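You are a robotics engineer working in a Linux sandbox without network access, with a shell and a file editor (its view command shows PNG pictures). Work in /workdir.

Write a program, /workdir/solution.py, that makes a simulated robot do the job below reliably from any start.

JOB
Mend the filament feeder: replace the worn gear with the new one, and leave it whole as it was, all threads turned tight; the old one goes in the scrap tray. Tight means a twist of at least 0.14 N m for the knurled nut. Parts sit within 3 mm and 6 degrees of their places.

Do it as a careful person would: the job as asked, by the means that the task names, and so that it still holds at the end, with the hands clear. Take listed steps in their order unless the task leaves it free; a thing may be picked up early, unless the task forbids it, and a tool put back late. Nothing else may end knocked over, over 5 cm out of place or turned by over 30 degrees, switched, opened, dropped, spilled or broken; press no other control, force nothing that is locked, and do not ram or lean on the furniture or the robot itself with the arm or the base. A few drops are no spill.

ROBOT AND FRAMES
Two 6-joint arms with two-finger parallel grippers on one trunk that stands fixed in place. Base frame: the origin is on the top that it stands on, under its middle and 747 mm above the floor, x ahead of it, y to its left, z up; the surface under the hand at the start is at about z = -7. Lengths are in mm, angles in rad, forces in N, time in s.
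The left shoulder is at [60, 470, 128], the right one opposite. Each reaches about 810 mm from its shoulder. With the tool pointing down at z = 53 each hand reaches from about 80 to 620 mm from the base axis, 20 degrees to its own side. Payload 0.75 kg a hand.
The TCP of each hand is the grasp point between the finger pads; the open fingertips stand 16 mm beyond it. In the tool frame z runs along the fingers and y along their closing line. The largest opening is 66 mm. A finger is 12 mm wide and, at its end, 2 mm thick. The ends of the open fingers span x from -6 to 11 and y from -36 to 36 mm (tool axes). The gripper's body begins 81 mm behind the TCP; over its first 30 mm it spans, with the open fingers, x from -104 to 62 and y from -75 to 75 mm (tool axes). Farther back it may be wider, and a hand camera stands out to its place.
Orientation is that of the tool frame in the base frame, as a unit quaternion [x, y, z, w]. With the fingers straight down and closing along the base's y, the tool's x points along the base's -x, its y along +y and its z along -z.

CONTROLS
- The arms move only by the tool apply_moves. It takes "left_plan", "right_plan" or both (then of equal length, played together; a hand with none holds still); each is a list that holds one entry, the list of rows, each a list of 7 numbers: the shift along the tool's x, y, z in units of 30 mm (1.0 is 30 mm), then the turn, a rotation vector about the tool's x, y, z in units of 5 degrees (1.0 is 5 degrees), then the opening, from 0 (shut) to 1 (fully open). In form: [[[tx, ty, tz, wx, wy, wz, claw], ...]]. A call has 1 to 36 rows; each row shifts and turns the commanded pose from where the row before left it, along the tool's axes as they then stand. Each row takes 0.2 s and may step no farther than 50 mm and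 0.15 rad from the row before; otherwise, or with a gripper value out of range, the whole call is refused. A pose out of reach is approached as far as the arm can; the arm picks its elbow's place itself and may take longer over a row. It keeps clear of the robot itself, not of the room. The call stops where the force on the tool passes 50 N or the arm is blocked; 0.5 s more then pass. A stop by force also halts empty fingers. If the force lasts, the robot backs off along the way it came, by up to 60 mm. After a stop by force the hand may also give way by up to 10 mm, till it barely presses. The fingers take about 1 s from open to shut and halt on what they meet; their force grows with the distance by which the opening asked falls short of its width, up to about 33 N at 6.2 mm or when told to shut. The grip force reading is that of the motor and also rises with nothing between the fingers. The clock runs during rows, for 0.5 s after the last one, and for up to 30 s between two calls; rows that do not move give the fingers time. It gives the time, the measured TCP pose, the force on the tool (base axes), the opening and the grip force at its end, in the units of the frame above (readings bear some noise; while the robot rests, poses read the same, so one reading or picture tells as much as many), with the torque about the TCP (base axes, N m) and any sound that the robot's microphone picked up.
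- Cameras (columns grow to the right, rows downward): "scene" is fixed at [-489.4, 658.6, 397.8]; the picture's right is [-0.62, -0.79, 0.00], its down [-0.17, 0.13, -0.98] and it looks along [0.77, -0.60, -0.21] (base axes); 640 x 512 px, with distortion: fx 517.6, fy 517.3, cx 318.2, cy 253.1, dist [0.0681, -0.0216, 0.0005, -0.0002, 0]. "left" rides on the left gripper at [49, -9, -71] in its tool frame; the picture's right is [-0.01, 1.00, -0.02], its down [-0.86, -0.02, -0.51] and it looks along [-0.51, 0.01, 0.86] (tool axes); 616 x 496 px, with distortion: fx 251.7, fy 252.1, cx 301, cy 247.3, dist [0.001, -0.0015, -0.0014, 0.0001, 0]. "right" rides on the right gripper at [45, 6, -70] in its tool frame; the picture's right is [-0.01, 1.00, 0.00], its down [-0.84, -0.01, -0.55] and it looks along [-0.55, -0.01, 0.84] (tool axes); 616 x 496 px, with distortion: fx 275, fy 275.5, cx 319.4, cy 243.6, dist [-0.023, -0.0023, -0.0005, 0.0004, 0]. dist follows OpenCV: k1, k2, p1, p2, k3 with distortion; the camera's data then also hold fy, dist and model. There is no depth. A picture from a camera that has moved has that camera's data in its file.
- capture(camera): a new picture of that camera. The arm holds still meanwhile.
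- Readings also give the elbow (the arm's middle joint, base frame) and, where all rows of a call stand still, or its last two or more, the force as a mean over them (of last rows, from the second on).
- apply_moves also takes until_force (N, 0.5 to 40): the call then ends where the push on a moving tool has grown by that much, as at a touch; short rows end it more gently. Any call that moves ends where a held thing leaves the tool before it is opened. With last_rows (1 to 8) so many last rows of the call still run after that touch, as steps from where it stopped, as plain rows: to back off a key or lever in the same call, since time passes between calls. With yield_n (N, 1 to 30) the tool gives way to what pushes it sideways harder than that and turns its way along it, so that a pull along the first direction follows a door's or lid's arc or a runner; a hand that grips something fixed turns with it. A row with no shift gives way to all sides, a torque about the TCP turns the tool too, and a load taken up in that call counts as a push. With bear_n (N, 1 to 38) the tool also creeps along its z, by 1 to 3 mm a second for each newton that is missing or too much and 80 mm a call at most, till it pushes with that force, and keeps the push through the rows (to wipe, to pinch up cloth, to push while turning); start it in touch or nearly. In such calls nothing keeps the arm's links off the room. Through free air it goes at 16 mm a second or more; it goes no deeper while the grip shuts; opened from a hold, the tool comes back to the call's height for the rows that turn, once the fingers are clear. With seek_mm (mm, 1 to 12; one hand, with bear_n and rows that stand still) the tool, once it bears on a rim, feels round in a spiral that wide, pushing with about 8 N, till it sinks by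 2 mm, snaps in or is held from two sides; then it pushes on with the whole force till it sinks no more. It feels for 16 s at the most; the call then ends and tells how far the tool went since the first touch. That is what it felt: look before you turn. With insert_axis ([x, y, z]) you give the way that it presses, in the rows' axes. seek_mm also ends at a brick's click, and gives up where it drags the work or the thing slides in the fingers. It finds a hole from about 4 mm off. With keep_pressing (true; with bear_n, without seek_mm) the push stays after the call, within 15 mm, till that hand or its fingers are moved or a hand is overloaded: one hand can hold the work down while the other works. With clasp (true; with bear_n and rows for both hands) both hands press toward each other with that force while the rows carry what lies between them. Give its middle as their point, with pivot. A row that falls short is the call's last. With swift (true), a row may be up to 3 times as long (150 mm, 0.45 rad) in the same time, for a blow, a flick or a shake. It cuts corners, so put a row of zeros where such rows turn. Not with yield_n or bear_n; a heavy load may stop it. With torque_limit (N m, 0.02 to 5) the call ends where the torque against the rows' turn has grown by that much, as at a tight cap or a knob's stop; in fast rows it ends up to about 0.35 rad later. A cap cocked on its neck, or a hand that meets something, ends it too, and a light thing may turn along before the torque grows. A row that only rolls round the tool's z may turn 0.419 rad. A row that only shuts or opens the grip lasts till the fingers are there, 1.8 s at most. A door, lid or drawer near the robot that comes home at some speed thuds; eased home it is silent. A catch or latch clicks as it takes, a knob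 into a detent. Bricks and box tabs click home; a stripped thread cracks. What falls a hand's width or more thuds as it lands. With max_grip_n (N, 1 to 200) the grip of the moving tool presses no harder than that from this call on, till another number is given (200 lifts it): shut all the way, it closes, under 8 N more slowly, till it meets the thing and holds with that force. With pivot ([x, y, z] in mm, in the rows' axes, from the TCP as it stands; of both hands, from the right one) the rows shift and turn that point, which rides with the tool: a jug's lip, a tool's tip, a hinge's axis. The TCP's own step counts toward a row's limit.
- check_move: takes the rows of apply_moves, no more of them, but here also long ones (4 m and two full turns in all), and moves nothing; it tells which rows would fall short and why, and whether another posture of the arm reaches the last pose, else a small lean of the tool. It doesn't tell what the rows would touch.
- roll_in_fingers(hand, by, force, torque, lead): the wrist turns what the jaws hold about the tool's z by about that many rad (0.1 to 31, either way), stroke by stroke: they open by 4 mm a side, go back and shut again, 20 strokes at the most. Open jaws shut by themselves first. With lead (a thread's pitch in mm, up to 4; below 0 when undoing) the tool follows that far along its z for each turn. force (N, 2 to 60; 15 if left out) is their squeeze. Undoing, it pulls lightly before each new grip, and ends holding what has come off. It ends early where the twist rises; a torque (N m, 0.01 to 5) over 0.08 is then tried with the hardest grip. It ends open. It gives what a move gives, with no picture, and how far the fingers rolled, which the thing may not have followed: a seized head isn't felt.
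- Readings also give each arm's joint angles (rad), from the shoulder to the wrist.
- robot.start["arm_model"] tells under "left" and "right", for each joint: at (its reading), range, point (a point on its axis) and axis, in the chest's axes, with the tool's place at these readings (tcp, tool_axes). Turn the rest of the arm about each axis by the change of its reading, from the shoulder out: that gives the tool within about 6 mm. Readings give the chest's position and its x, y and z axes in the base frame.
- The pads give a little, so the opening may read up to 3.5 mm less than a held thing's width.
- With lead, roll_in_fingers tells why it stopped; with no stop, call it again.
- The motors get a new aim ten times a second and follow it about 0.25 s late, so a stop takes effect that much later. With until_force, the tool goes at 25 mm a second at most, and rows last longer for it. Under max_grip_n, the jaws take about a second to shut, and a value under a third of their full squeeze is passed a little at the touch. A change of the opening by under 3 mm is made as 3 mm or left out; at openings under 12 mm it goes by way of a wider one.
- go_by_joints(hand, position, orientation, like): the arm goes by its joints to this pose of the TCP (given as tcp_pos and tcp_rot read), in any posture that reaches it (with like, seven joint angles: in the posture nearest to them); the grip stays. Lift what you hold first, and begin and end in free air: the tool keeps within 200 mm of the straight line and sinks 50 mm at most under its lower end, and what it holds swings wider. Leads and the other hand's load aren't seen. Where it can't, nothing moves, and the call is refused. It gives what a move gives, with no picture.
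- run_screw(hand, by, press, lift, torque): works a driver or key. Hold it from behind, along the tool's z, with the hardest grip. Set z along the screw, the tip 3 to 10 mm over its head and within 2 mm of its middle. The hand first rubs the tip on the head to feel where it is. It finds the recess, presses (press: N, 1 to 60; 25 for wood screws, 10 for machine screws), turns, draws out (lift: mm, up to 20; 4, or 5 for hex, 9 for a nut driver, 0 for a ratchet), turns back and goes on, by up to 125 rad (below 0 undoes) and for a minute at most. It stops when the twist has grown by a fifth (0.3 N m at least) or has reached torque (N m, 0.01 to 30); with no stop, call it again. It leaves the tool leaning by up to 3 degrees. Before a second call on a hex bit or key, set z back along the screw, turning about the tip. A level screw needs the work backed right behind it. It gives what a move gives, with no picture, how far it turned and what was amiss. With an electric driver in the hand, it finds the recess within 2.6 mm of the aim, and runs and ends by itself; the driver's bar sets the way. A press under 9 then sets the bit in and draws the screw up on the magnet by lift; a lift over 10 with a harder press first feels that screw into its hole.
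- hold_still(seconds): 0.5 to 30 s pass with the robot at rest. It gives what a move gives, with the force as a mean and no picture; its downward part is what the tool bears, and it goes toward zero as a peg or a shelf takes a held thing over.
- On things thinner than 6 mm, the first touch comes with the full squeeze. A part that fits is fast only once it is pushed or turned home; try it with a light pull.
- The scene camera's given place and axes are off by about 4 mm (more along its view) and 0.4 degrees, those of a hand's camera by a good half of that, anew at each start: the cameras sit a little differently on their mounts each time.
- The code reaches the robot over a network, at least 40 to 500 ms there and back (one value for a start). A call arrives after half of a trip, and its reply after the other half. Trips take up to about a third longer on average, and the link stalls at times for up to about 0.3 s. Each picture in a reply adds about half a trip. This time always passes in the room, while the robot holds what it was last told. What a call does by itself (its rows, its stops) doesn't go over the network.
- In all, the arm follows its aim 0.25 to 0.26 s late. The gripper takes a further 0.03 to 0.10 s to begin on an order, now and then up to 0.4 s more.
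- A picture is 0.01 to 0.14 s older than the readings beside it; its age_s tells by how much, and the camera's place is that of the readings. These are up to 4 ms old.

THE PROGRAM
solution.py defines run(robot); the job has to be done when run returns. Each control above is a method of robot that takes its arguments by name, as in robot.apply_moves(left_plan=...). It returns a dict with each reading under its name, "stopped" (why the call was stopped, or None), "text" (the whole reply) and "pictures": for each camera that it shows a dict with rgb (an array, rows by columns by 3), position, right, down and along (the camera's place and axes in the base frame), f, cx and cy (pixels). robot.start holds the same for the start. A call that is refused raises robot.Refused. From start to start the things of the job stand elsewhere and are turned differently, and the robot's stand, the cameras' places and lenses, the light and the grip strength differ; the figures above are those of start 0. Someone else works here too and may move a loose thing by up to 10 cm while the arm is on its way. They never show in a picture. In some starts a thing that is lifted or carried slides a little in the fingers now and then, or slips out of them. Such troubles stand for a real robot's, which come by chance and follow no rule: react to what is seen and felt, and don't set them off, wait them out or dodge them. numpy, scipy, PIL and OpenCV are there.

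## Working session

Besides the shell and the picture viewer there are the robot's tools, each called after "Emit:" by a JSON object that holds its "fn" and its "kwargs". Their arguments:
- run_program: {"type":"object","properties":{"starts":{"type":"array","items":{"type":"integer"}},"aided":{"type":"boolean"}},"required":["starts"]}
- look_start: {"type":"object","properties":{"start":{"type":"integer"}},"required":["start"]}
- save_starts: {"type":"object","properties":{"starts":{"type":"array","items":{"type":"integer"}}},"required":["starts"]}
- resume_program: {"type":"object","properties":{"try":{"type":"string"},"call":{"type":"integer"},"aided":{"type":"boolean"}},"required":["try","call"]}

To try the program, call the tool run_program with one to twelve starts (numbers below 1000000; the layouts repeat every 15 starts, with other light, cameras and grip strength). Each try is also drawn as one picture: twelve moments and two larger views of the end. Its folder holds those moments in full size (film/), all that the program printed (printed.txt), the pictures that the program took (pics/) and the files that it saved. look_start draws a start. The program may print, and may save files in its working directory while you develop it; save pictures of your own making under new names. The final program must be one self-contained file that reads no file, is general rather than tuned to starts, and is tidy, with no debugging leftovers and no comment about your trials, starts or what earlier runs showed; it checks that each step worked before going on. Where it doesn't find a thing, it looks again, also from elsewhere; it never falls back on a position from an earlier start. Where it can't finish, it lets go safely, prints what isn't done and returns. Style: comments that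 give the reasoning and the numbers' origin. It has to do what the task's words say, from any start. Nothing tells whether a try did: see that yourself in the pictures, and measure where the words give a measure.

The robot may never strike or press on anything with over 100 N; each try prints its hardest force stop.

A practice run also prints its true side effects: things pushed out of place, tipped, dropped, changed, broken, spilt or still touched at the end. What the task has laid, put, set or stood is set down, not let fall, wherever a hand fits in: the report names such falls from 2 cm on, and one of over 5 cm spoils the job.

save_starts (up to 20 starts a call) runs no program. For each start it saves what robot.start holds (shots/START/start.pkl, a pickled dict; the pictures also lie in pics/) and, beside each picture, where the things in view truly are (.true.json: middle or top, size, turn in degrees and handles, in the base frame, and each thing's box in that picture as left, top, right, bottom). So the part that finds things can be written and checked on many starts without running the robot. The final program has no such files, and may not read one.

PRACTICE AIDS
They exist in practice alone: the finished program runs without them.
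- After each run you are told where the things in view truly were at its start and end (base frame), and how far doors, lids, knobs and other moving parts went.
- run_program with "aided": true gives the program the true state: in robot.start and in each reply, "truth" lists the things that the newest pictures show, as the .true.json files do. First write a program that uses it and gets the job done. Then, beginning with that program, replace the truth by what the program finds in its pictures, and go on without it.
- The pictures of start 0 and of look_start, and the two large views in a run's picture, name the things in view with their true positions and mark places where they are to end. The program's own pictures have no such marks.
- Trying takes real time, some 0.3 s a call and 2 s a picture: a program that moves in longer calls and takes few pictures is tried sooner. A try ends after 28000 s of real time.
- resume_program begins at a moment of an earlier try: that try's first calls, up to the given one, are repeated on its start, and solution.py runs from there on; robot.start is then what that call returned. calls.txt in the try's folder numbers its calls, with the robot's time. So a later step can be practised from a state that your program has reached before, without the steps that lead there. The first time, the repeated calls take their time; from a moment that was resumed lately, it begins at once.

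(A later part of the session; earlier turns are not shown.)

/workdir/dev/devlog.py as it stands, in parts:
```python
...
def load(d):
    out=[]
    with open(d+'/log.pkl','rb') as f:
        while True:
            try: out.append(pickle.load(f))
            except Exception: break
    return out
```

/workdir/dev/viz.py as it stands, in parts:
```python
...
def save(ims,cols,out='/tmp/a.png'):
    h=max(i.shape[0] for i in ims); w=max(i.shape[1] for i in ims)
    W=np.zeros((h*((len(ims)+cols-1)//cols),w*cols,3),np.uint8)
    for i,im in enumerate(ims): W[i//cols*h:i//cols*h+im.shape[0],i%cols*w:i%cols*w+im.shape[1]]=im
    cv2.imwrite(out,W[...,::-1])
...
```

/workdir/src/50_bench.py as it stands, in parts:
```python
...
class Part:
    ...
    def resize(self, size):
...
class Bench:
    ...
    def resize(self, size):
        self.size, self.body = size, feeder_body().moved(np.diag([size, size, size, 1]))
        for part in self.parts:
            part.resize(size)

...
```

View /tmp/s216.png

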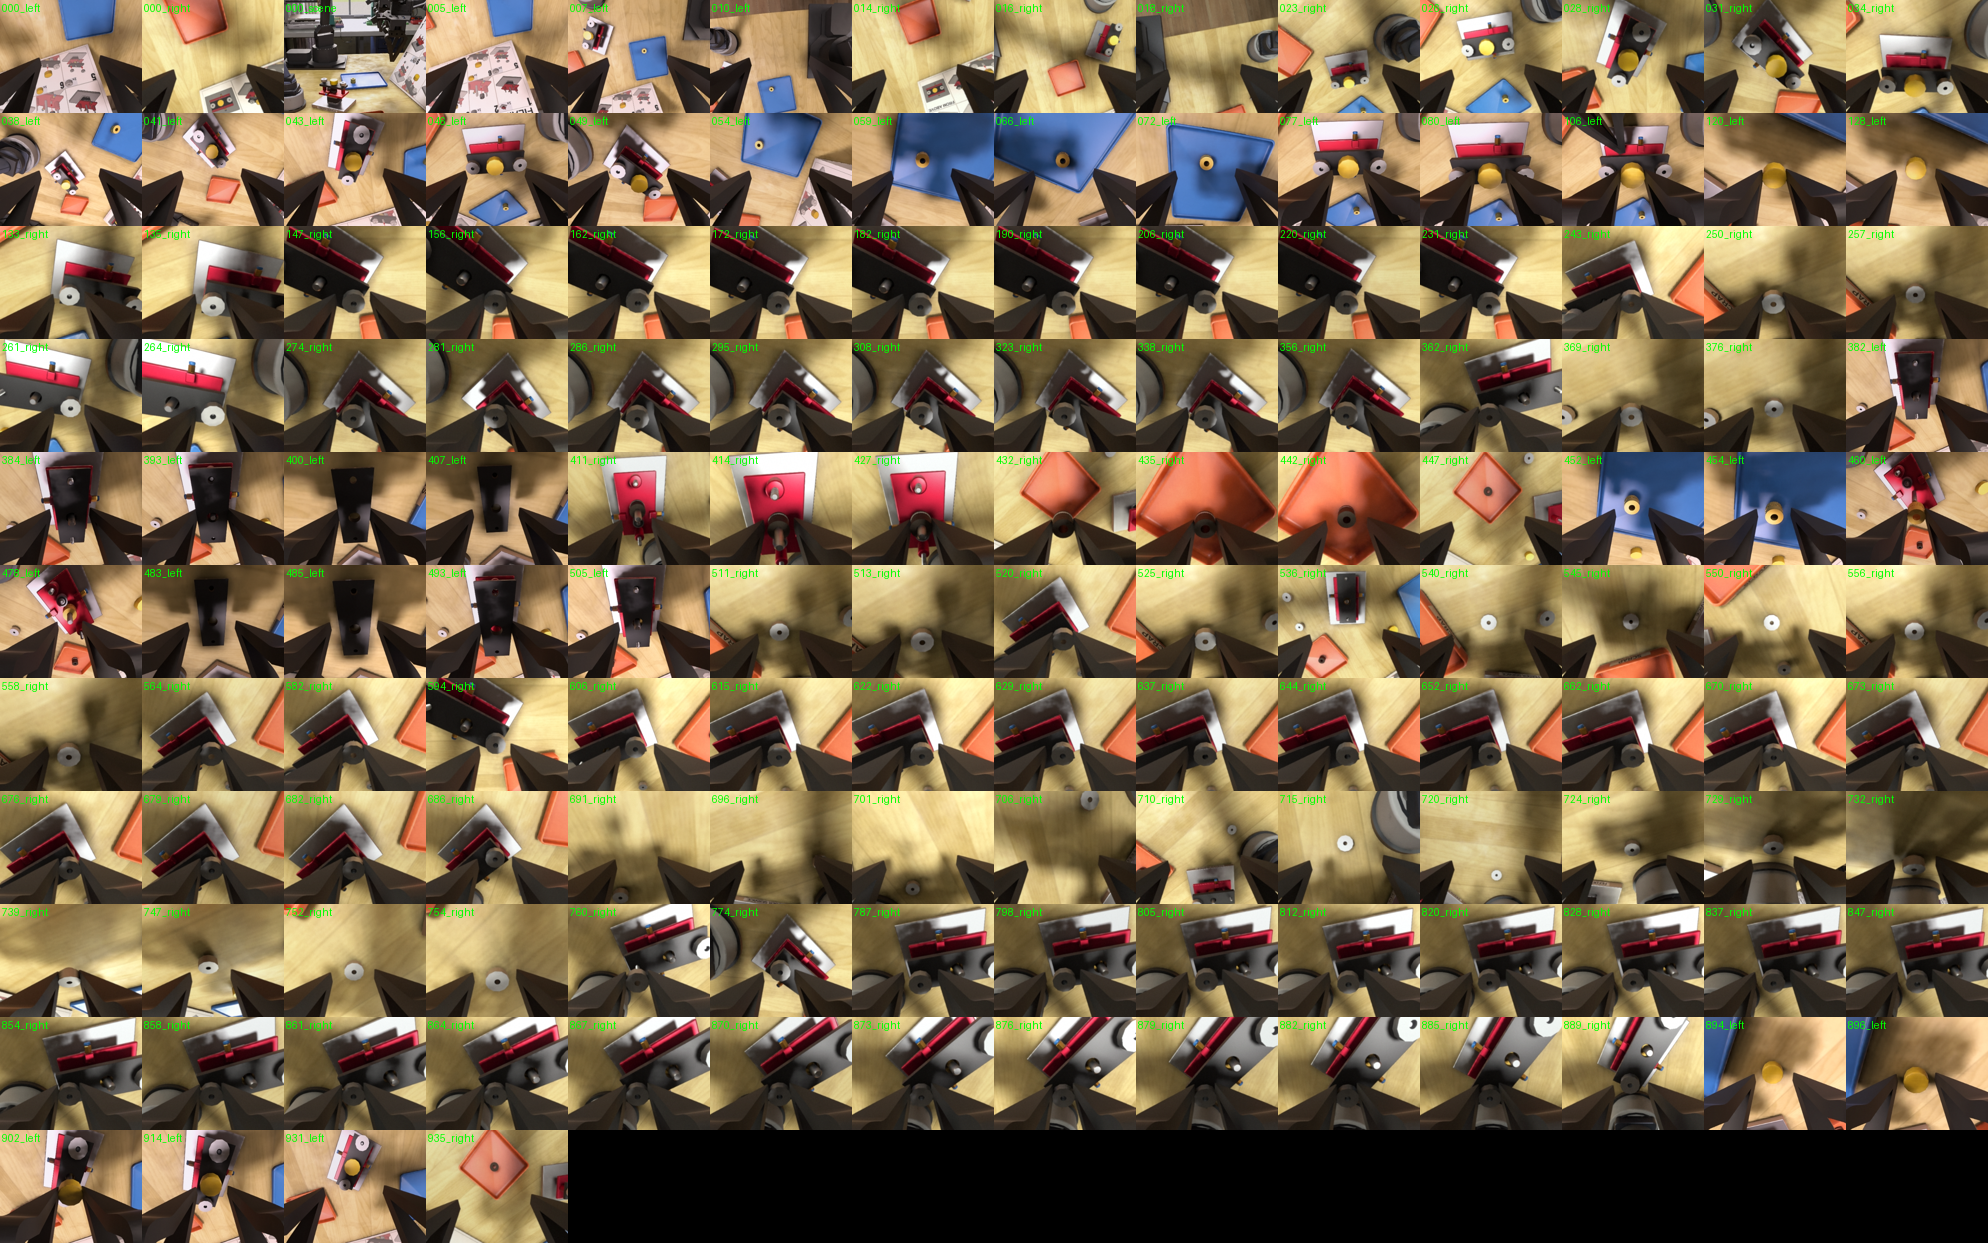

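```bash
cd /workdir && sed -n 1225,1480p solution.py
```

```text
                found, size, errors = calibrate(arms, sightings[k], bench.feeder @ ways[k])
                feeder = found @ ways[k]
                agreeing = sum(owner is arm and error < 2.5 for (owner, _, _), error in zip(sightings[k], errors))
        if agreeing < 4:
            raise Trouble(f"the {arm.side} camera's views of the feeder do not agree")
    bench.feeder = found
    bench.resize(bench.size * size)
    return shots


# ---------------------------------------------------------------------------
# Grasps: which hand carries a part, and how it is turned at either end of the way.
# ---------------------------------------------------------------------------

PINCH = pose([2, 0, TIP - 4])  # the middle of the pads' ends
PITCHES = np.arange(-5, 6) * 0.13
TURNS = np.arange(24) * np.pi / 12
# turn: the hand's yaw, from the part's own. gap: how much wider than the part the fingers open.
Grasp = collections.namedtuple("Grasp", "arm pitch turn gap")
Plan = collections.namedtuple("Plan", "cost start target end")


def hand_on(part, frame, grasp):
    """The tool's pose on the part. A leaning pad's corner dips, so the hand stays higher for it."""
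    height = part.hold + 4 * np.cos(grasp.pitch) + 6 * abs(np.sin(grasp.pitch))
    pinch = pose([0, 0, TIP - 4]) if part.kind is NUT and not part.tilt else PINCH  # on the wrist's axis, to be turned
    return fingers_down(frame[:3, 3] + height * UP, yaw_of(frame) + grasp.turn, grasp.pitch) @ inverse(pinch)


def span(part, grasp):
    """The part's width between the fingers."""
    return np.ptp(part.shape.corners @ heading(grasp.turn + np.pi / 2))


def pose_cost(arm, bench, tool, opening, obstacles, lift=0.0, bend=1):
    """How awkward a pose is, for the arm's reach and for the room round the hand; infinite if it can't be had.

    bend is the way that the wrist has to be bent: a straight one is hard to steer."""
    stretch = max(arm.stretch(tool), arm.stretch(shifted(tool, lift * UP)))
    twist = wrap(yaw_of(tool) - arm.azimuth(tool[:3, 3]))
    if not 170 < stretch < REACH - 4 or abs(twist) > 2.6:
        return np.inf
    housing = apply(tool, HOUSING.points)
    housing_room = min(obstacles.room_for(HOUSING, tool), housing[:, 2].min() - bench.table + 5)
    finger_room = obstacles.room_for(fingers(round(opening), 75), tool)
    joints = arm.solve(tool) if housing_room > 3 and finger_room > -1 else None
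    if joints is None or bend * joints[4] < 0.25 or abs(joints[5]) > 2.7:
        return np.inf
    return ((max(stretch - 540, 0) / 25) ** 2 + (twist / 2.5) ** 2 + (bench.into_unknown(housing).max() / 30) ** 2
            + (max(25 - housing_room, 0) / 8) ** 2 + max(3.5 - finger_room, 0) ** 2 / 2)


def grasps_at(arms, bench, part, frame, pitches, lift=15):
    """The costs of all ways to hold the part at this place and to lift it straight."""
    obstacles, costs = bench.obstacles(part), {}
    for grasp in itertools.starmap(Grasp, itertools.product(arms, pitches, TURNS, [8])):
        tool, width = hand_on(part, frame, grasp), span(part, grasp)
        cost = pose_cost(grasp.arm, bench, tool, min(width + 8, FULL_OPENING), obstacles, lift)
        if np.isfinite(cost):
            roomy = obstacles.room_for(fingers(round(width + 18), 75), tool) > 3
            costs[grasp._replace(gap=18) if roomy else grasp] = cost + 8 * abs(grasp.pitch)
    return costs


def standing_costs(arms, bench, part, frame):
    """What it would cost to stand the part up from its side here, for each of the turns that its top may point to."""
    costs = np.full(len(TURNS), 60.0)
    for grasp, cost in grasps_at(arms, bench, part, frame, (np.pi / 4, -np.pi / 4)).items():
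        way = np.cos(TURNS - grasp.turn - np.pi * (grasp.pitch < 0)).argmax()
        costs[way] = min(costs[way], cost)
    return np.max([np.roll(costs, by) for by in (-1, 0, 1)], 0)  # it may swivel a little when it is let go


def plan_carry(arms, bench, part, failed, targets, to_seat=False, tipping=False):
    """The best grasp where the part is, target, and grasp there; None if no one hand can do it.

    The hand keeps its lean unless it is to tip the part. The cover and the knob go back on the feeder turned as
    they came off, and a nut is turned on its stud by an upright hand. Grasps like those that failed cost more."""

    def holds(grasp):
        if not part.has_heading(part.tilt):
            return True
        if tipping:  # the hand leans toward the end that is to be on top
            return np.sign(grasp.pitch) * np.cos(grasp.turn) > 0.99
        return abs(np.sin(grasp.turn * (1 + (part.tilt == 90)))) < 0.01  # by its sides, or by upright faces

    seated, tipped_by = part.pose is None, min(part.tilt, 90) * tipping
    if tipping:
        pitches = np.radians([tipped_by, -tipped_by]) / 2
    else:
        pitches = (0,) if part.kind is NUT and (seated or to_seat) else PITCHES
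    starts = grasps_at(arms, bench, part, bench.place_of(part), pitches, 15 + part.travel * seated)
    if seated and part.kind is KNOB:  # turned toward the other arm, the hand's bracket would keep that from helping
        for start in starts:
            helper = start.arm.shoulder * [1, -1, 0] - bench.feeder[:3, 3]
            starts[start] += 4 * heading(yaw_of(bench.feeder) + start.turn) @ unit(helper)
    plans = []
    for target, extra in targets:
        if any(plan.cost < extra for plan in plans):
            continue
        ends = grasps_at(arms, bench, part, target, pitches, 15 + part.travel * to_seat)
        left_lying = part.tilt - tipped_by in (45, 90)
        afterwards = standing_costs(arms, bench, part, target) if left_lying else np.zeros(len(TURNS))
        for start, end in itertools.product(filter(holds, starts), ends):
            if start.arm is not end.arm or end.pitch != (-start.pitch if tipping else start.pitch):
                continue
            if to_seat and part.kind in (COVER, KNOB) and start.turn != end.turn:
                continue
            cost = starts[start] + ends[end] + extra
            cost += 2 * sum(other.arm is start.arm and np.cos(other.turn - start.turn) > 0.8 for other in failed)
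            top_toward = end.turn - (np.pi * (start.pitch < 0) if tipping else start.turn)
            cost += afterwards[np.cos(TURNS - top_toward).argmax()]
            plans.append(Plan(cost, start, target, end))
    return min(plans, key=lambda plan: plan.cost, default=None)


def plan_looks(arms, bench, place, distance, part):
    """Up to three poses of one hand that point at a place from this distance, each turned well away from the others."""
    obstacles, looks, chosen = bench.obstacles(part), [], []
    for arm, yaw, pitch in itertools.product(arms, np.arange(18) * np.pi / 9, (0.5, 0.15, -0.25, -0.6)):
        tool = fingers_down(place, yaw, pitch) @ pose([0, 0, -distance])
        cost = pose_cost(arm, bench, tool, FULL_OPENING, obstacles) + 4 * abs(pitch - 0.15) + arm.parked
        hand = apply(tool, (HOUSING + fingers(FULL_OPENING, 75)).corners)
        if (bench.through_unknown(hand[hand[:, 2] < bench.table + LEAFLET + 15]) < 90).all():  # its face slopes away
            looks.append((cost + max(150 - norm(apply(tool, [0, 0, -100])[:2] - POLE), 0) / 10, arm, yaw, tool))
    for cost, arm, yaw, tool in sorted(looks, key=lambda look: look[0]):
        if np.isfinite(cost) and all(arm is first and np.cos(yaw - yaw_of(other)) < 0.3 for first, other in chosen):
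            chosen.append((arm, tool))
    return chosen[:3]


# Places on the nuts and the plate where fingertips can hold the feeder down. The cover isn't
# among them: pressing on it takes the load off a nut, and that falsifies the nut's twist.
HOLDS = [(STUD, 0, 97), (-STUD, 0, 97)] + [(x, y, 54) for y in (20, -20) for x in (22, 36, -31, -38)]


def plan_hold(arm, other, bench, missed):
    """How to bring the shut fingertips to 8 mm over such a place, other than those that they have missed.

    Gives the place, the joint angles for coming down beside the other hand, and the poses for slanting in under it."""
    obstacles = bench.obstacles(None) + (HOUSING + fingers(round(other.opening), 90)).moved(other.tool)
    present = bench.model().clearance(bench.size * np.array(HOLDS)) < 1
    holds = [hold for hold in itertools.compress(HOLDS, present) if hold not in missed]
    hand, least, best = HOUSING + fingers(0, 75), np.inf, None
    for swing, lean, roll, run_up, hold in itertools.product(
            (0, -0.3, 0.3, -0.6, 0.6), (1.0, 1.15, 1.25), (-1.57, 0, 1.57), (110, 170), holds):
        tips = apply(bench.feeder, bench.size * np.array(hold)) + 8 * UP
        tool = fingers_down(tips, arm.azimuth(tips) + swing, -lean) @ upright([0, 0, -TIP], roll)
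        way = [tool @ pose([0, 0, -back]) for back in (run_up, 65, 20, 0)]
        cost = lean + 4 * abs(swing) + 40 * np.square(np.divide(hold, FOOT)[:2]).max()  # held at an edge, it may tip
        for frame in way[::-1]:
            if cost < least:
                cost += pose_cost(arm, bench, frame, 0, obstacles, bend=-1) / 2
                cost += max(6 - obstacles.room_for(fingers(0, 75), frame), 0) ** 2 / 2  # it goes in blind, 3 mm off
        if cost < least:
            descent = arm.solve(way[0]) - np.linspace([0, 0.4, 0, 0, 0, 0], 0, 9)
            room = min(obstacles.room_for(hand, arm.chain(joints + arm.offsets)[0]) for joints in descent)
            cost += (max(40 - room, 0) / 10) ** 2 if room > 12 else np.inf
        if cost < least:
            least, best = cost, (hold, descent, way)
    if best is None:
        raise Trouble("there is no room to hold the feeder down")
    return best


# ---------------------------------------------------------------------------
# The repair.
# ---------------------------------------------------------------------------

SEAT, SCRAP, ASIDE = "on the feeder", "in the scrap tray", "aside"
STROKE = 2.7  # the wrist turns this far either way; its stops are at 3.05
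TIGHT = 0.14  # N m, as the job asks
TWIST_ERROR = 0.02  # of a mean of three readings, once the wrist's friction is taken off


class Repair:
    def __init__(self, robot):
        self.arms = [Arm(robot, side) for side in ("left", "right")]
        self.bench = Bench()
        self.grip = None  # the held part's pose in the tool frame
        self.first_yaw = None  # the feeder's, before the work

    def steps(self):
        """The steps in the order of the feeder's leaflet."""
        bench, step = self.bench, functools.partial
        yield "find the feeder, the trays and the new gear", self.survey
        yield "pull the knob off", step(self.carry, bench.knob, ASIDE)
        for nut in bench.nuts:
            yield f"undo the {nut.name}", step(self.carry, nut, ASIDE)
        yield "lift the cover off", step(self.carry, bench.cover, ASIDE)
        yield "put the worn gear in the scrap tray", step(self.carry, bench.worn, SCRAP)
        yield "fit the new gear", step(self.carry, bench.new, SEAT)
        yield "put the cover back", step(self.carry, bench.cover, SEAT)
        for nut in bench.nuts:
            yield f"screw the {nut.name} on tight", step(self.fasten, nut)
        yield "straighten the feeder", self.straighten
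        yield "press the knob back on", self.fit_knob
        yield "check the work", self.check

    def survey(self):
        try:
            self.arms = survey(self.arms, self.bench)
        except Trouble:  # something may have been moved meanwhile
            self.arms = survey(self.arms, self.bench)
        self.first_yaw = yaw_of(self.bench.feeder)
        self.hunt(self.bench.new)

    def check(self):
        bench = self.bench
        unseen = [bench.cover, *bench.nuts, bench.knob]  # the cover hides the gear
        for view in self.looks_at(bench.feeder[:3, 3], 170, None):
            if bench.refit(view):
                unseen = [part for part in unseen if bench.height_on_peg(view, part) is None]
            if not unseen:
                break
        if not self.is_in_scrap_tray(bench.worn):
            self.hunt(bench.worn)
            self.carry(bench.worn, SCRAP)
        if unseen:
            raise Trouble(f"the {unseen[0].name} is not seen on the feeder")

    @property
    def arm_at_work(self):
        return next(arm for arm in self.arms if not arm.parked)

    def other(self, arm):
        return self.arms[self.arms[0] is arm]

    def travel(self, arm, goal):
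        """Go up, across above the feeder's height, and down to the goal; tells whether the hand got there."""
        park(self.other(arm))
        clear = self.bench.table + 101 * self.bench.size + TIP + 27  # a held gear hangs 12 mm below the fingertips
        for _ in range(3):
            miss = gap(arm.tool, goal)
            if norm(miss[:2]) > 8 or norm(miss[3:]) > 0.1:
                if arm.tool[2, 3] < clear - 5:
                    arm.rise(clear - arm.tool[2, 3], stride=12.0)
                above = shifted(goal, UP * max(clear - goal[2, 3], 0))
                if not arm.move(above, stride=16.0 if arm.held_width else 30.0):
                    continue
            return arm.lower(goal) < 8
        return False

    def let_go(self, arm):
        """Open the fingers, once whatever they hold rests on something."""
        if arm.held_width:
            arm.lower(shifted(arm.tool, (self.bench.table + TIP - arm.tool[2, 3]) * UP))
            arm.relax()
        if arm.claw == 0 and not arm.parked:
            arm.set_claw(arm.opening + 12)

    # Finding parts.

    def find(self, view, part, sure=False):
        """The part's pose as this view shows it, or None. If sure, other views have just shown it there."""
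        bench = self.bench
```

```bash
cd /workdir && sed -n 1480,1860p solution.py
```

```text
        bench = self.bench
        if part.pose is not None:
            return part.pose if bench.locate(view, part, 12) or sure else None
        bench.refit(view)
        height = bench.height_on_peg(view, part)
        return shifted(bench.seat_of(part), (height or 0) * UP) if height is not None or sure else None

    def looks_at(self, place, distance, part):
        for arm, tool in plan_looks(self.arms, self.bench, place, distance, part):
            arm.claw = FULL_OPENING
            self.travel(arm, tool)
            yield arm.look()

    def follow_feeder(self, part):
        """Find the feeder afresh from high up, since it may have been moved."""
        for view in self.looks_at(self.bench.feeder[:3, 3], 220, part):
            if self.bench.refit_either_way(view, part, reach=110):
                return

    def is_there(self, part):
        """Look closely, from several sides, whether the part is where it is thought to be."""
        bench = self.bench
        if part.pose is not None:
            return bench.identify(list(self.looks_at(part.pose[:3, 3], 70, part)), part)
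        self.follow_feeder(part)
        return any(bench.refit_either_way(view, part) and bench.height_on_peg(view, part) is not None
                   for view in self.looks_at(bench.seat_of(part)[:3, 3], 70, part))

    def hunt(self, part):
        """Find a part that was moved or has fallen. Looks from high up give guesses, and close ones check them."""
        bench = self.bench
        last, rejected = bench.place_of(part)[:3, 3], []
        part.pose = upright(last)
        areas = [(last, 120), (last, 200)]  # things are moved by up to 100 mm
        if part.kind is not COVER:  # a fallen part may roll anywhere
            areas += [((300, 250), 250), ((300, -250), 250), ((0, 250), 200), ((0, -250), 200)]
        for middle, reach in areas:
            for view in self.looks_at([*middle[:2], bench.table], 130 + reach / 2, part):
                place = bench.guess_place(view, part, middle, reach, rejected)
                if place is not None:
                    part.pose = upright(place)
                    if self.is_there(part):
                        return
                    rejected.append(place)
        raise Trouble(f"the {part.name} is nowhere to be seen")

    def is_in_scrap_tray(self, part):
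        """Find the tray afresh from high up, and the part in it."""
        bench = self.bench
        for view in self.looks_at(bench.scrap_tray.frame[:3, 3], 200, part):
            if bench.refit_scrap_tray(view) and bench.locate(view, part, 8):
                return bench.scrap_tray.depth(part.pose[:3, 3]) > 8
        return False

    # Moving parts.

    def carry(self, part, where):
        """Take a part somewhere, starting afresh whenever it isn't where it was, or slips."""
        bench, failed, sure = self.bench, [], False
        for _ in range(14):
            plan, leg = self.next_leg(part, where, failed)
            try:
                if part.kind is COVER and part.pose is not None and (plan is None or len(failed) > 1):
                    self.drag_clear(part)
                    failed.clear()
                elif plan is None:
                    break
                elif not (self.take(part, plan.start, sure) and self.deliver(part, plan, leg)):
                    failed.append(plan.start)
                elif leg is where:
                    return
                else:
                    continue
            except Slip:
                self.note_slip(part, plan.start.arm)
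            sure = self.is_there(part)
            if not sure:
                self.hunt(part)
            if where is ASIDE and bench.place_of(part)[2, 3] < bench.table + 8:
                return
        raise Trouble(f"the {part.name} could not be put {where}")

    def next_leg(self, part, where, failed):
        """A plan and where it leads. A part may first have to be stood up, or set down for the other hand."""
        bench = self.bench
        plan_for = functools.partial(plan_carry, self.arms, bench, part, failed)
        if where is SCRAP:
            plan = plan_for(bench.scrap_spots())
        elif where is SEAT and not part.tilt:
            plan = plan_for([(bench.seat_of(part), 0)], to_seat=True)
        else:
            tipping = part.tilt > 0 and (where is SEAT or part.kind is COVER)
            plan, where = plan_for(bench.free_spots(part, self.arms), tipping=tipping), ASIDE
        if plan is None:
            plan, where = plan_for(bench.free_spots(part, self.arms, shared=not part.tilt)), ASIDE
        return plan, where

    def drag_clear(self, cover):
        """With the shut fingertips on its top, slide a fallen cover away from what keeps the fingers from its side."""
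        bench, obstacles = self.bench, self.bench.obstacles(cover)
        way = max((35 * heading(yaw) for yaw in TURNS),
                  key=lambda way: obstacles.room_for(cover.shape, shifted(cover.pose, way)))
        between_holes = apply(cover.pose @ cover.rests[cover.tilt], [[x, 0, cover.height] for x in (-17, 21)])
        tools = [fingers_down(*choice) @ inverse(pose(TIP_MIDDLE))
                 for choice in itertools.product(between_holes, TURNS, PITCHES)]
        cost, arm, tool = min(((pose_cost(arm, bench, tool, 0, obstacles, 30) + 10 * tool[2, 2], arm, tool)
                               for arm in self.arms for tool in tools), key=lambda choice: choice[0])
        if not np.isfinite(cost):
            raise Trouble("no hand can get at the cover")
        arm.claw = 0
        if self.travel(arm, shifted(tool, 15 * UP)):
            arm.lower(shifted(tool, -8 * UP), force=7.0)
            lead = arm.lead_for(unit(way) * 3 - 7 * UP)
            arm.aim_at(*(joints + lead for joints in arm.plan([shifted(arm.tool, way)], 3.0)))
            arm.rise(25)
            cover.pose = shifted(cover.pose, 0.8 * way)

    def note_slip(self, part, arm):
        """The first guess is that it fell straight down, be that onto its peg or onto the table."""
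        place = (arm.tool @ self.grip)[:2, 3]
        over_peg = norm(place - self.bench.seat_of(part)[:2, 3]) < 25
        part.pose, part.tilt = None if over_peg else upright([*place, self.bench.table]), 0
        arm.set_claw(part.width + 8)  # the fingers may have shut on the peg

    def deliver(self, part, plan, where):
        if plan.end.pitch != plan.start.pitch:  # describe it as it will stand once the hand leans the other way
            tool, tilt = plan.start.arm.tool, max(part.tilt - 90, 0)
            frame = upright((tool @ self.grip)[:3, 3], yaw_of(tool) + np.pi * (plan.start.pitch < 0))
            self.grip, part.tilt = inverse(tool) @ frame @ part.rests[part.tilt] @ inverse(part.rests[tilt]), tilt
        return self.put_on(part, plan.end) if where is SEAT else self.put_down(part, plan, where)

    def reach_for(self, part, grasp, sure):
        """Bring the open fingers round a part. Gives its pose, or None if it isn't there."""
        arm, seated = grasp.arm, part.pose is None
        arm.claw = min(span(part, grasp) + (8 if seated else grasp.gap), FULL_OPENING)
        hover = UP * max(22, seated * (part.travel + 5))
        if not self.travel(arm, shifted(hand_on(part, self.bench.place_of(part), grasp), hover)):
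            return None
        frame = self.find(arm.look(), part, sure)
        if frame is None:
            return None
        goal = hand_on(part, frame, grasp)
        if norm(arm.miss(goal)[:2]) > 2:
            arm.settle(shifted(goal, UP * (arm.tool[2, 3] - goal[2, 3] - 2)), within=1.0, height=3.0)
        frame = self.find(arm.look(), part, sure) if arm.lower(goal) < 4 else None
        if frame is not None:
            arm.settle(hand_on(part, frame, grasp), within=0.5 if seated else 1.0)
        return frame

    def take(self, part, grasp, sure):
        """Grip a part and lift it clear; tells whether it was there to be gripped."""
        arm, seated, width = grasp.arm, part.pose is None, span(part, grasp)
        frame = self.reach_for(part, grasp, sure)
        if frame is None:
            return False
        if seated and part.kind is NUT:
            self.unscrew(arm, part)
        elif not self.close_on(arm, frame, width):
            arm.set_claw(max(width, arm.opening) + 8)
            return False
        elif seated:
            self.pull_off(arm, part)
        if seated:
            part.pose = frame
            arm.rise(part.travel, stride=4.0)
        return True

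    def close_on(self, arm, frame, width):
        gripped = arm.grip(width)
        self.grip = inverse(arm.tool) @ frame
        self.grip[1, 3] = 0  # the fingers centre it
        return gripped

    def see_grip(self, arm, view, part):
        """Measure how the part sits in the fingers, where it may have slid or swung."""
        pinch = arm.tool @ PINCH
        starts = [arm.tool @ self.grip, search(view, part.shape, arm.tool @ self.grip, 8)[0]]
        best = 0.31
        for start, tilt in itertools.product(starts, (0.01, 0.2)):
            held, spread = inverse(pinch) @ start, [3, 1, 2, 0.01, tilt, 0.02]
            step, support = fit(lambda x: [(view, part.shape, pinch @ nudge(x) @ held)], spread, NEAR * 2)
            if support > best + 0.04:  # a freer fit has to be clearly better
                best, self.grip = support, PINCH @ nudge(step) @ held

    def draw(self, arm, part, forces=(5, 8)):
        """Pull on a gripped part with each force in turn; tells whether it came loose.

        If it stays fast, or the feeder comes along, the hand goes back."""
        start, feeder, risen = arm.tool, self.bench.feeder, 0.0
        far = 8  # lifted this far by one stud, the feeder tips and its middle rises 5 mm; pictures tell that to 1.5 mm
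        for force in forces:
            for extra in range(6):  # the joints' friction may let a loose part rise by just a millimetre at a time
                arm.press((force + extra) * UP, start)
                gained, risen = arm.tool[2, 3] - start[2, 3] - risen, arm.tool[2, 3] - start[2, 3]
                if gained < 0.4 or risen >= far or -arm.force[2] > force + 3:
                    break
            if risen >= far:
                break
        if risen >= far:
            view = arm.look().without(part.shape, arm.tool @ self.grip)
            if self.bench.refit(view, part) and self.bench.table < feeder[2, 3] + 2.5:
                return True
            self.bench.feeder = feeder
        if risen > 1:
            arm.move(start, stride=1.5, exact=True, blockable=True)
        arm.relax()
        return False

    def pull_off(self, arm, part):
        """A push fit can hold up to 20 N, more than the feeder's 12 N weight; the other hand then holds that down."""
        if self.draw(arm, part, (5, 8, 10, 11)):
            return
        for load in (15, 25):
            with self.holding_down(self.other(arm), load):
                if self.draw(arm, part, range(13, 37, 3)):
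                    return
        raise Trouble(f"the {part.name} does not come off")

    @contextlib.contextmanager
    def holding_down(self, arm, load=15):
        """For the time being, this hand presses the feeder on the table with so many newtons."""
        at_rest, missed = arm.joints, []
        arm.set_claw(0)
        for _ in range(3):
            hold, descent, (far, _, near, above) = plan_hold(arm, self.other(arm), self.bench, missed)
            arm.swing_to(descent[0])
            swung = np.abs(arm.joints - descent[0]).max() < 0.05
            came_down = swung and arm.aim_at(*np.linspace(descent[0], descent[-1], 17)[1:])
            try:
                if came_down and self.bear_down(arm, near, above, load):
                    yield
                    return
            finally:
                if came_down:
                    arm.press(0 * UP)
                    arm.rise(max(arm.miss(above)[2], 0), stride=3.0)  # out the way that it came, or it may catch
                    arm.move(far, stride=10.0, exact=True)
                arm.aim_at(*np.linspace(arm.joints, descent[0], 7)[1:])
                arm.swing_to(at_rest)
                park(arm)
            missed.append(hold)
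            self.bench.refit(self.other(arm).look())
        raise Trouble("the feeder could not be held down")

    def bear_down(self, arm, near, above, load):
        """Slant in and press on what lies 8 mm lower; tells whether the fingertips stay on that.

        The soft arm is a spring that would shoot them down if they slid off, so they are watched as the load grows."""
        if not (arm.move(near, stride=10.0, exact=True) and arm.move(above, stride=3.0, exact=True)):
            return False
        arm.move(shifted(above, -11 * UP), stride=2.0, exact=True, blockable=True)
        for force in range(5, load + 1, 5):
            arm.press(-force * UP, above)
            if arm.miss(above)[2] > 15 or norm(arm.miss(above)[:2]) > 5:
                return False
        return True

    def put_down(self, part, plan, where):
        """Set the held part down as planned, or else on a free spot; tells whether it is seen where it is wanted."""
        bench, arm, target = self.bench, plan.end.arm, plan.target
        if where is SCRAP:  # the tray may have been moved
            spot = inverse(bench.scrap_tray.frame) @ target
            self.travel(arm, shifted(hand_on(part, target, plan.end), 130 * UP))
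            target = bench.scrap_tray.frame @ spot if bench.refit_scrap_tray(arm.look()) else None
        if target is None or not self.set_down(part, target, plan.end):
            self.set_aside(part, plan.end)
        return bench.locate(arm.look(), part, 8) and (where is ASIDE or self.is_in_scrap_tray(part))

    def set_down(self, part, target, grasp):
        """Lower the held part by touch, and let go only if it stops at the expected height; tells whether it did."""
        arm = grasp.arm
        if self.travel(arm, shifted(hand_on(part, target, grasp), 25 * UP)):
            self.see_grip(arm, arm.look(), part)
            goal = upright(target[:3, 3], yaw_of(arm.tool @ self.grip)) @ inverse(self.grip)
            height = arm.lower(shifted(goal, -12 * UP), force=7.0) - 12
            if height < 5:
                arm.relax()
                held = arm.tool @ self.grip
                part.pose = upright(held[:3, 3], yaw_of(held))
                arm.set_claw(arm.opening + grasp.gap)
                arm.rise(22)
                return True
        self.bench.avoid(target)
        return False

    def set_aside(self, part, grasp):
        for _ in range(4):
            ends = [(cost + extra, target, end) for target, extra in self.bench.free_spots(part, [grasp.arm])
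                    for end, cost in grasps_at([grasp.arm], self.bench, part, target, [grasp.pitch]).items()]
            if ends and self.set_down(part, *min(ends, key=lambda end: end[0])[1:]):
                return
        raise Trouble(f"there is no room to set the {part.name} down")

    def put_on(self, part, grasp):
        """Put the held part on its peg; tells whether it is seen to sit there. Failing that, it is set down again."""
        arm, bench = grasp.arm, self.bench
        if part.kind is NUT:  # the wrist is wound back for a whole stroke
            grasp = grasp._replace(turn=arm.azimuth(bench.seat_of(part)[:3, 3]) + 2.5 - yaw_of(bench.feeder))
        for _ in range(4):
            goal = self.line_up(part, grasp)
            if goal is None:
                break
            if self.slide_on(arm, part, goal):
                if part.kind is NUT:  # a first stroke starts it on its thread
                    arm.press(-2 * UP)
                    arm.roll_to(STROKE)
                arm.relax()
                arm.set_claw(part.width + 8)
                part.pose = None
                arm.rise(max(20, part.travel))
                frame = self.find(arm.look(), part)
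                return frame is not None and frame[2, 3] < bench.seat_of(part)[2, 3] + part.kind.proud + 2
            arm.rise(part.travel + 12 - self.height_held(arm, part), stride=3.0)
        self.set_aside(part, grasp)
        self.follow_feeder(part)
        return False

    def line_up(self, part, grasp):
        """Bring the held part above its peg. Gives the tool's pose that seats it; None if it needs a new grip."""
        arm, bench = grasp.arm, self.bench
        for height in (14, 100, 14):  # from higher up, a feeder that was moved comes into view again
            self.travel(arm, shifted(hand_on(part, bench.seat_of(part), grasp), (part.travel + height) * UP))
            view = arm.look()
            self.see_grip(arm, view, part)
            held = arm.tool @ self.grip
            if bench.refit(view.without(part.shape, held), reach=height + 10) and height < 20:
                goal = upright(bench.seat_of(part)[:3, 3], yaw_of(bench.feeder if part.kind in (COVER, KNOB) else held))
                goal = goal @ inverse(self.grip)
                lean = norm(gap(arm.tool, goal)[3:5])
                # A nut turns about the wrist's axis, so it has to be gripped on that axis.
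                askew = lean > 0.07 or abs(self.grip[0, 3]) > 2 if part.kind is NUT else lean > 0.25
                return None if askew else goal
        return None

    def height_held(self, arm, part):
        return (arm.tool @ self.grip)[2, 3] - self.bench.seat_of(part)[2, 3]

    def slide_on(self, arm, part, goal):
        """Lower the held part over its peg; tells whether it went down."""
        arm.heard, depth = "", min(part.travel - part.kind.proud + 0.3, 7)
        arm.move(shifted(goal, (part.travel + 7) * UP), shifted(goal, (part.travel + 2) * UP), stride=1.5, exact=True)
        arm.settle(shifted(goal, (part.travel + 2) * UP), within=0.4)
        arm.rise(part.travel - depth - self.height_held(arm, part), stride=1.5, blockable=True)
        # The holes leave about 0.6 mm of play, which is about what the pictures tell.
        if self.height_held(arm, part) > part.travel - depth / 2 + 0.5 and not arm.seek(goal):
            return False
        if part.kind is NUT:  # it comes to rest on its thread
            return True
        arm.lower(shifted(arm.tool, -(self.height_held(arm, part) + 8) * UP))
        return self.height_held(arm, part) < part.kind.proud + 3

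    def fit_knob(self):
        """Pressed in a grip, the knob would slide between the pads, so the shut fingertips push on its top."""
        knob = self.bench.knob
        for _ in range(3):
            self.carry(knob, SEAT)
            arm = self.arm_at_work
            top = apply(self.bench.seat_of(knob), knob.height * UP)
            on_top = shifted(arm.tool, top - apply(arm.tool, TIP_MIDDLE))
            arm.set_claw(0)
            arm.move(shifted(on_top, 4 * UP), stride=1.5, exact=True)
            arm.settle(shifted(on_top, 4 * UP), within=1.0, height=2.0)
            arm.lower(shifted(on_top, -2 * UP))
            for force in range(10, 46, 5):  # push fits take up to 28 N
                if not arm.heard_snap:
                    arm.press(-force * UP, on_top)
            arm.press(0 * UP)
            arm.rise(25)
            if arm.heard_snap:
                return
        raise Trouble("the knob does not snap home")

    # Turning the nuts. Their thread is 4 mm long, and a stroke takes 0.7 mm of that.

    def regrip_nut(self, arm, nut, wrist):
        """Open, wind the wrist round, and grip the nut dead centre: off centre, a turn drags the feeder about.

        Gives the nut's height above its seat, or NaN if the picture doesn't tell."""
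        bench = self.bench
        for _ in range(3):
            arm.set_claw(nut.width + 11)
```

```bash
cd /workdir && python - <<'E'
from PIL import Image, ImageDraw
import json, numpy as np
ns=['079','082','107','121','129','137','147','153','159','716','718','726']
W=Image.new('RGB',(500*4,400*3))
for i,n in enumerate(ns):
    p=f'runs/055_start215/pics/{n}_right.png'
    j=json.load(open(p[:-3]+'json'))
    r=j['right']; print(n, np.round(j['position']), round(np.degrees(np.arctan2(r[1],r[0]))))
    im=Image.open(p).convert('RGB').resize((500,400))
    ImageDraw.Draw(im).text((5,5),n,fill=(0,255,0))
    W.paste(im,(500*(i%4),400*(i//4)))
W.save('/tmp/m215.png')
E
```

```text
079 [151. -53. 199.] -43
082 [151. -54. 175.] -43
107 [152. -53. 194.] -43
121 [ 242. -150.  115.] 148
129 [ 223. -194.  114.] 148
137 [ 194. -234.  115.] 148
147 [ 202. -216.  146.] 148
153 [ 235. -221.  144.] -133
159 [ 224. -173.  154.] 8
716 [ 189. -225.  112.] 133
718 [ 189. -224.   87.] 133
726 [ 130. -130.  198.] -163
```

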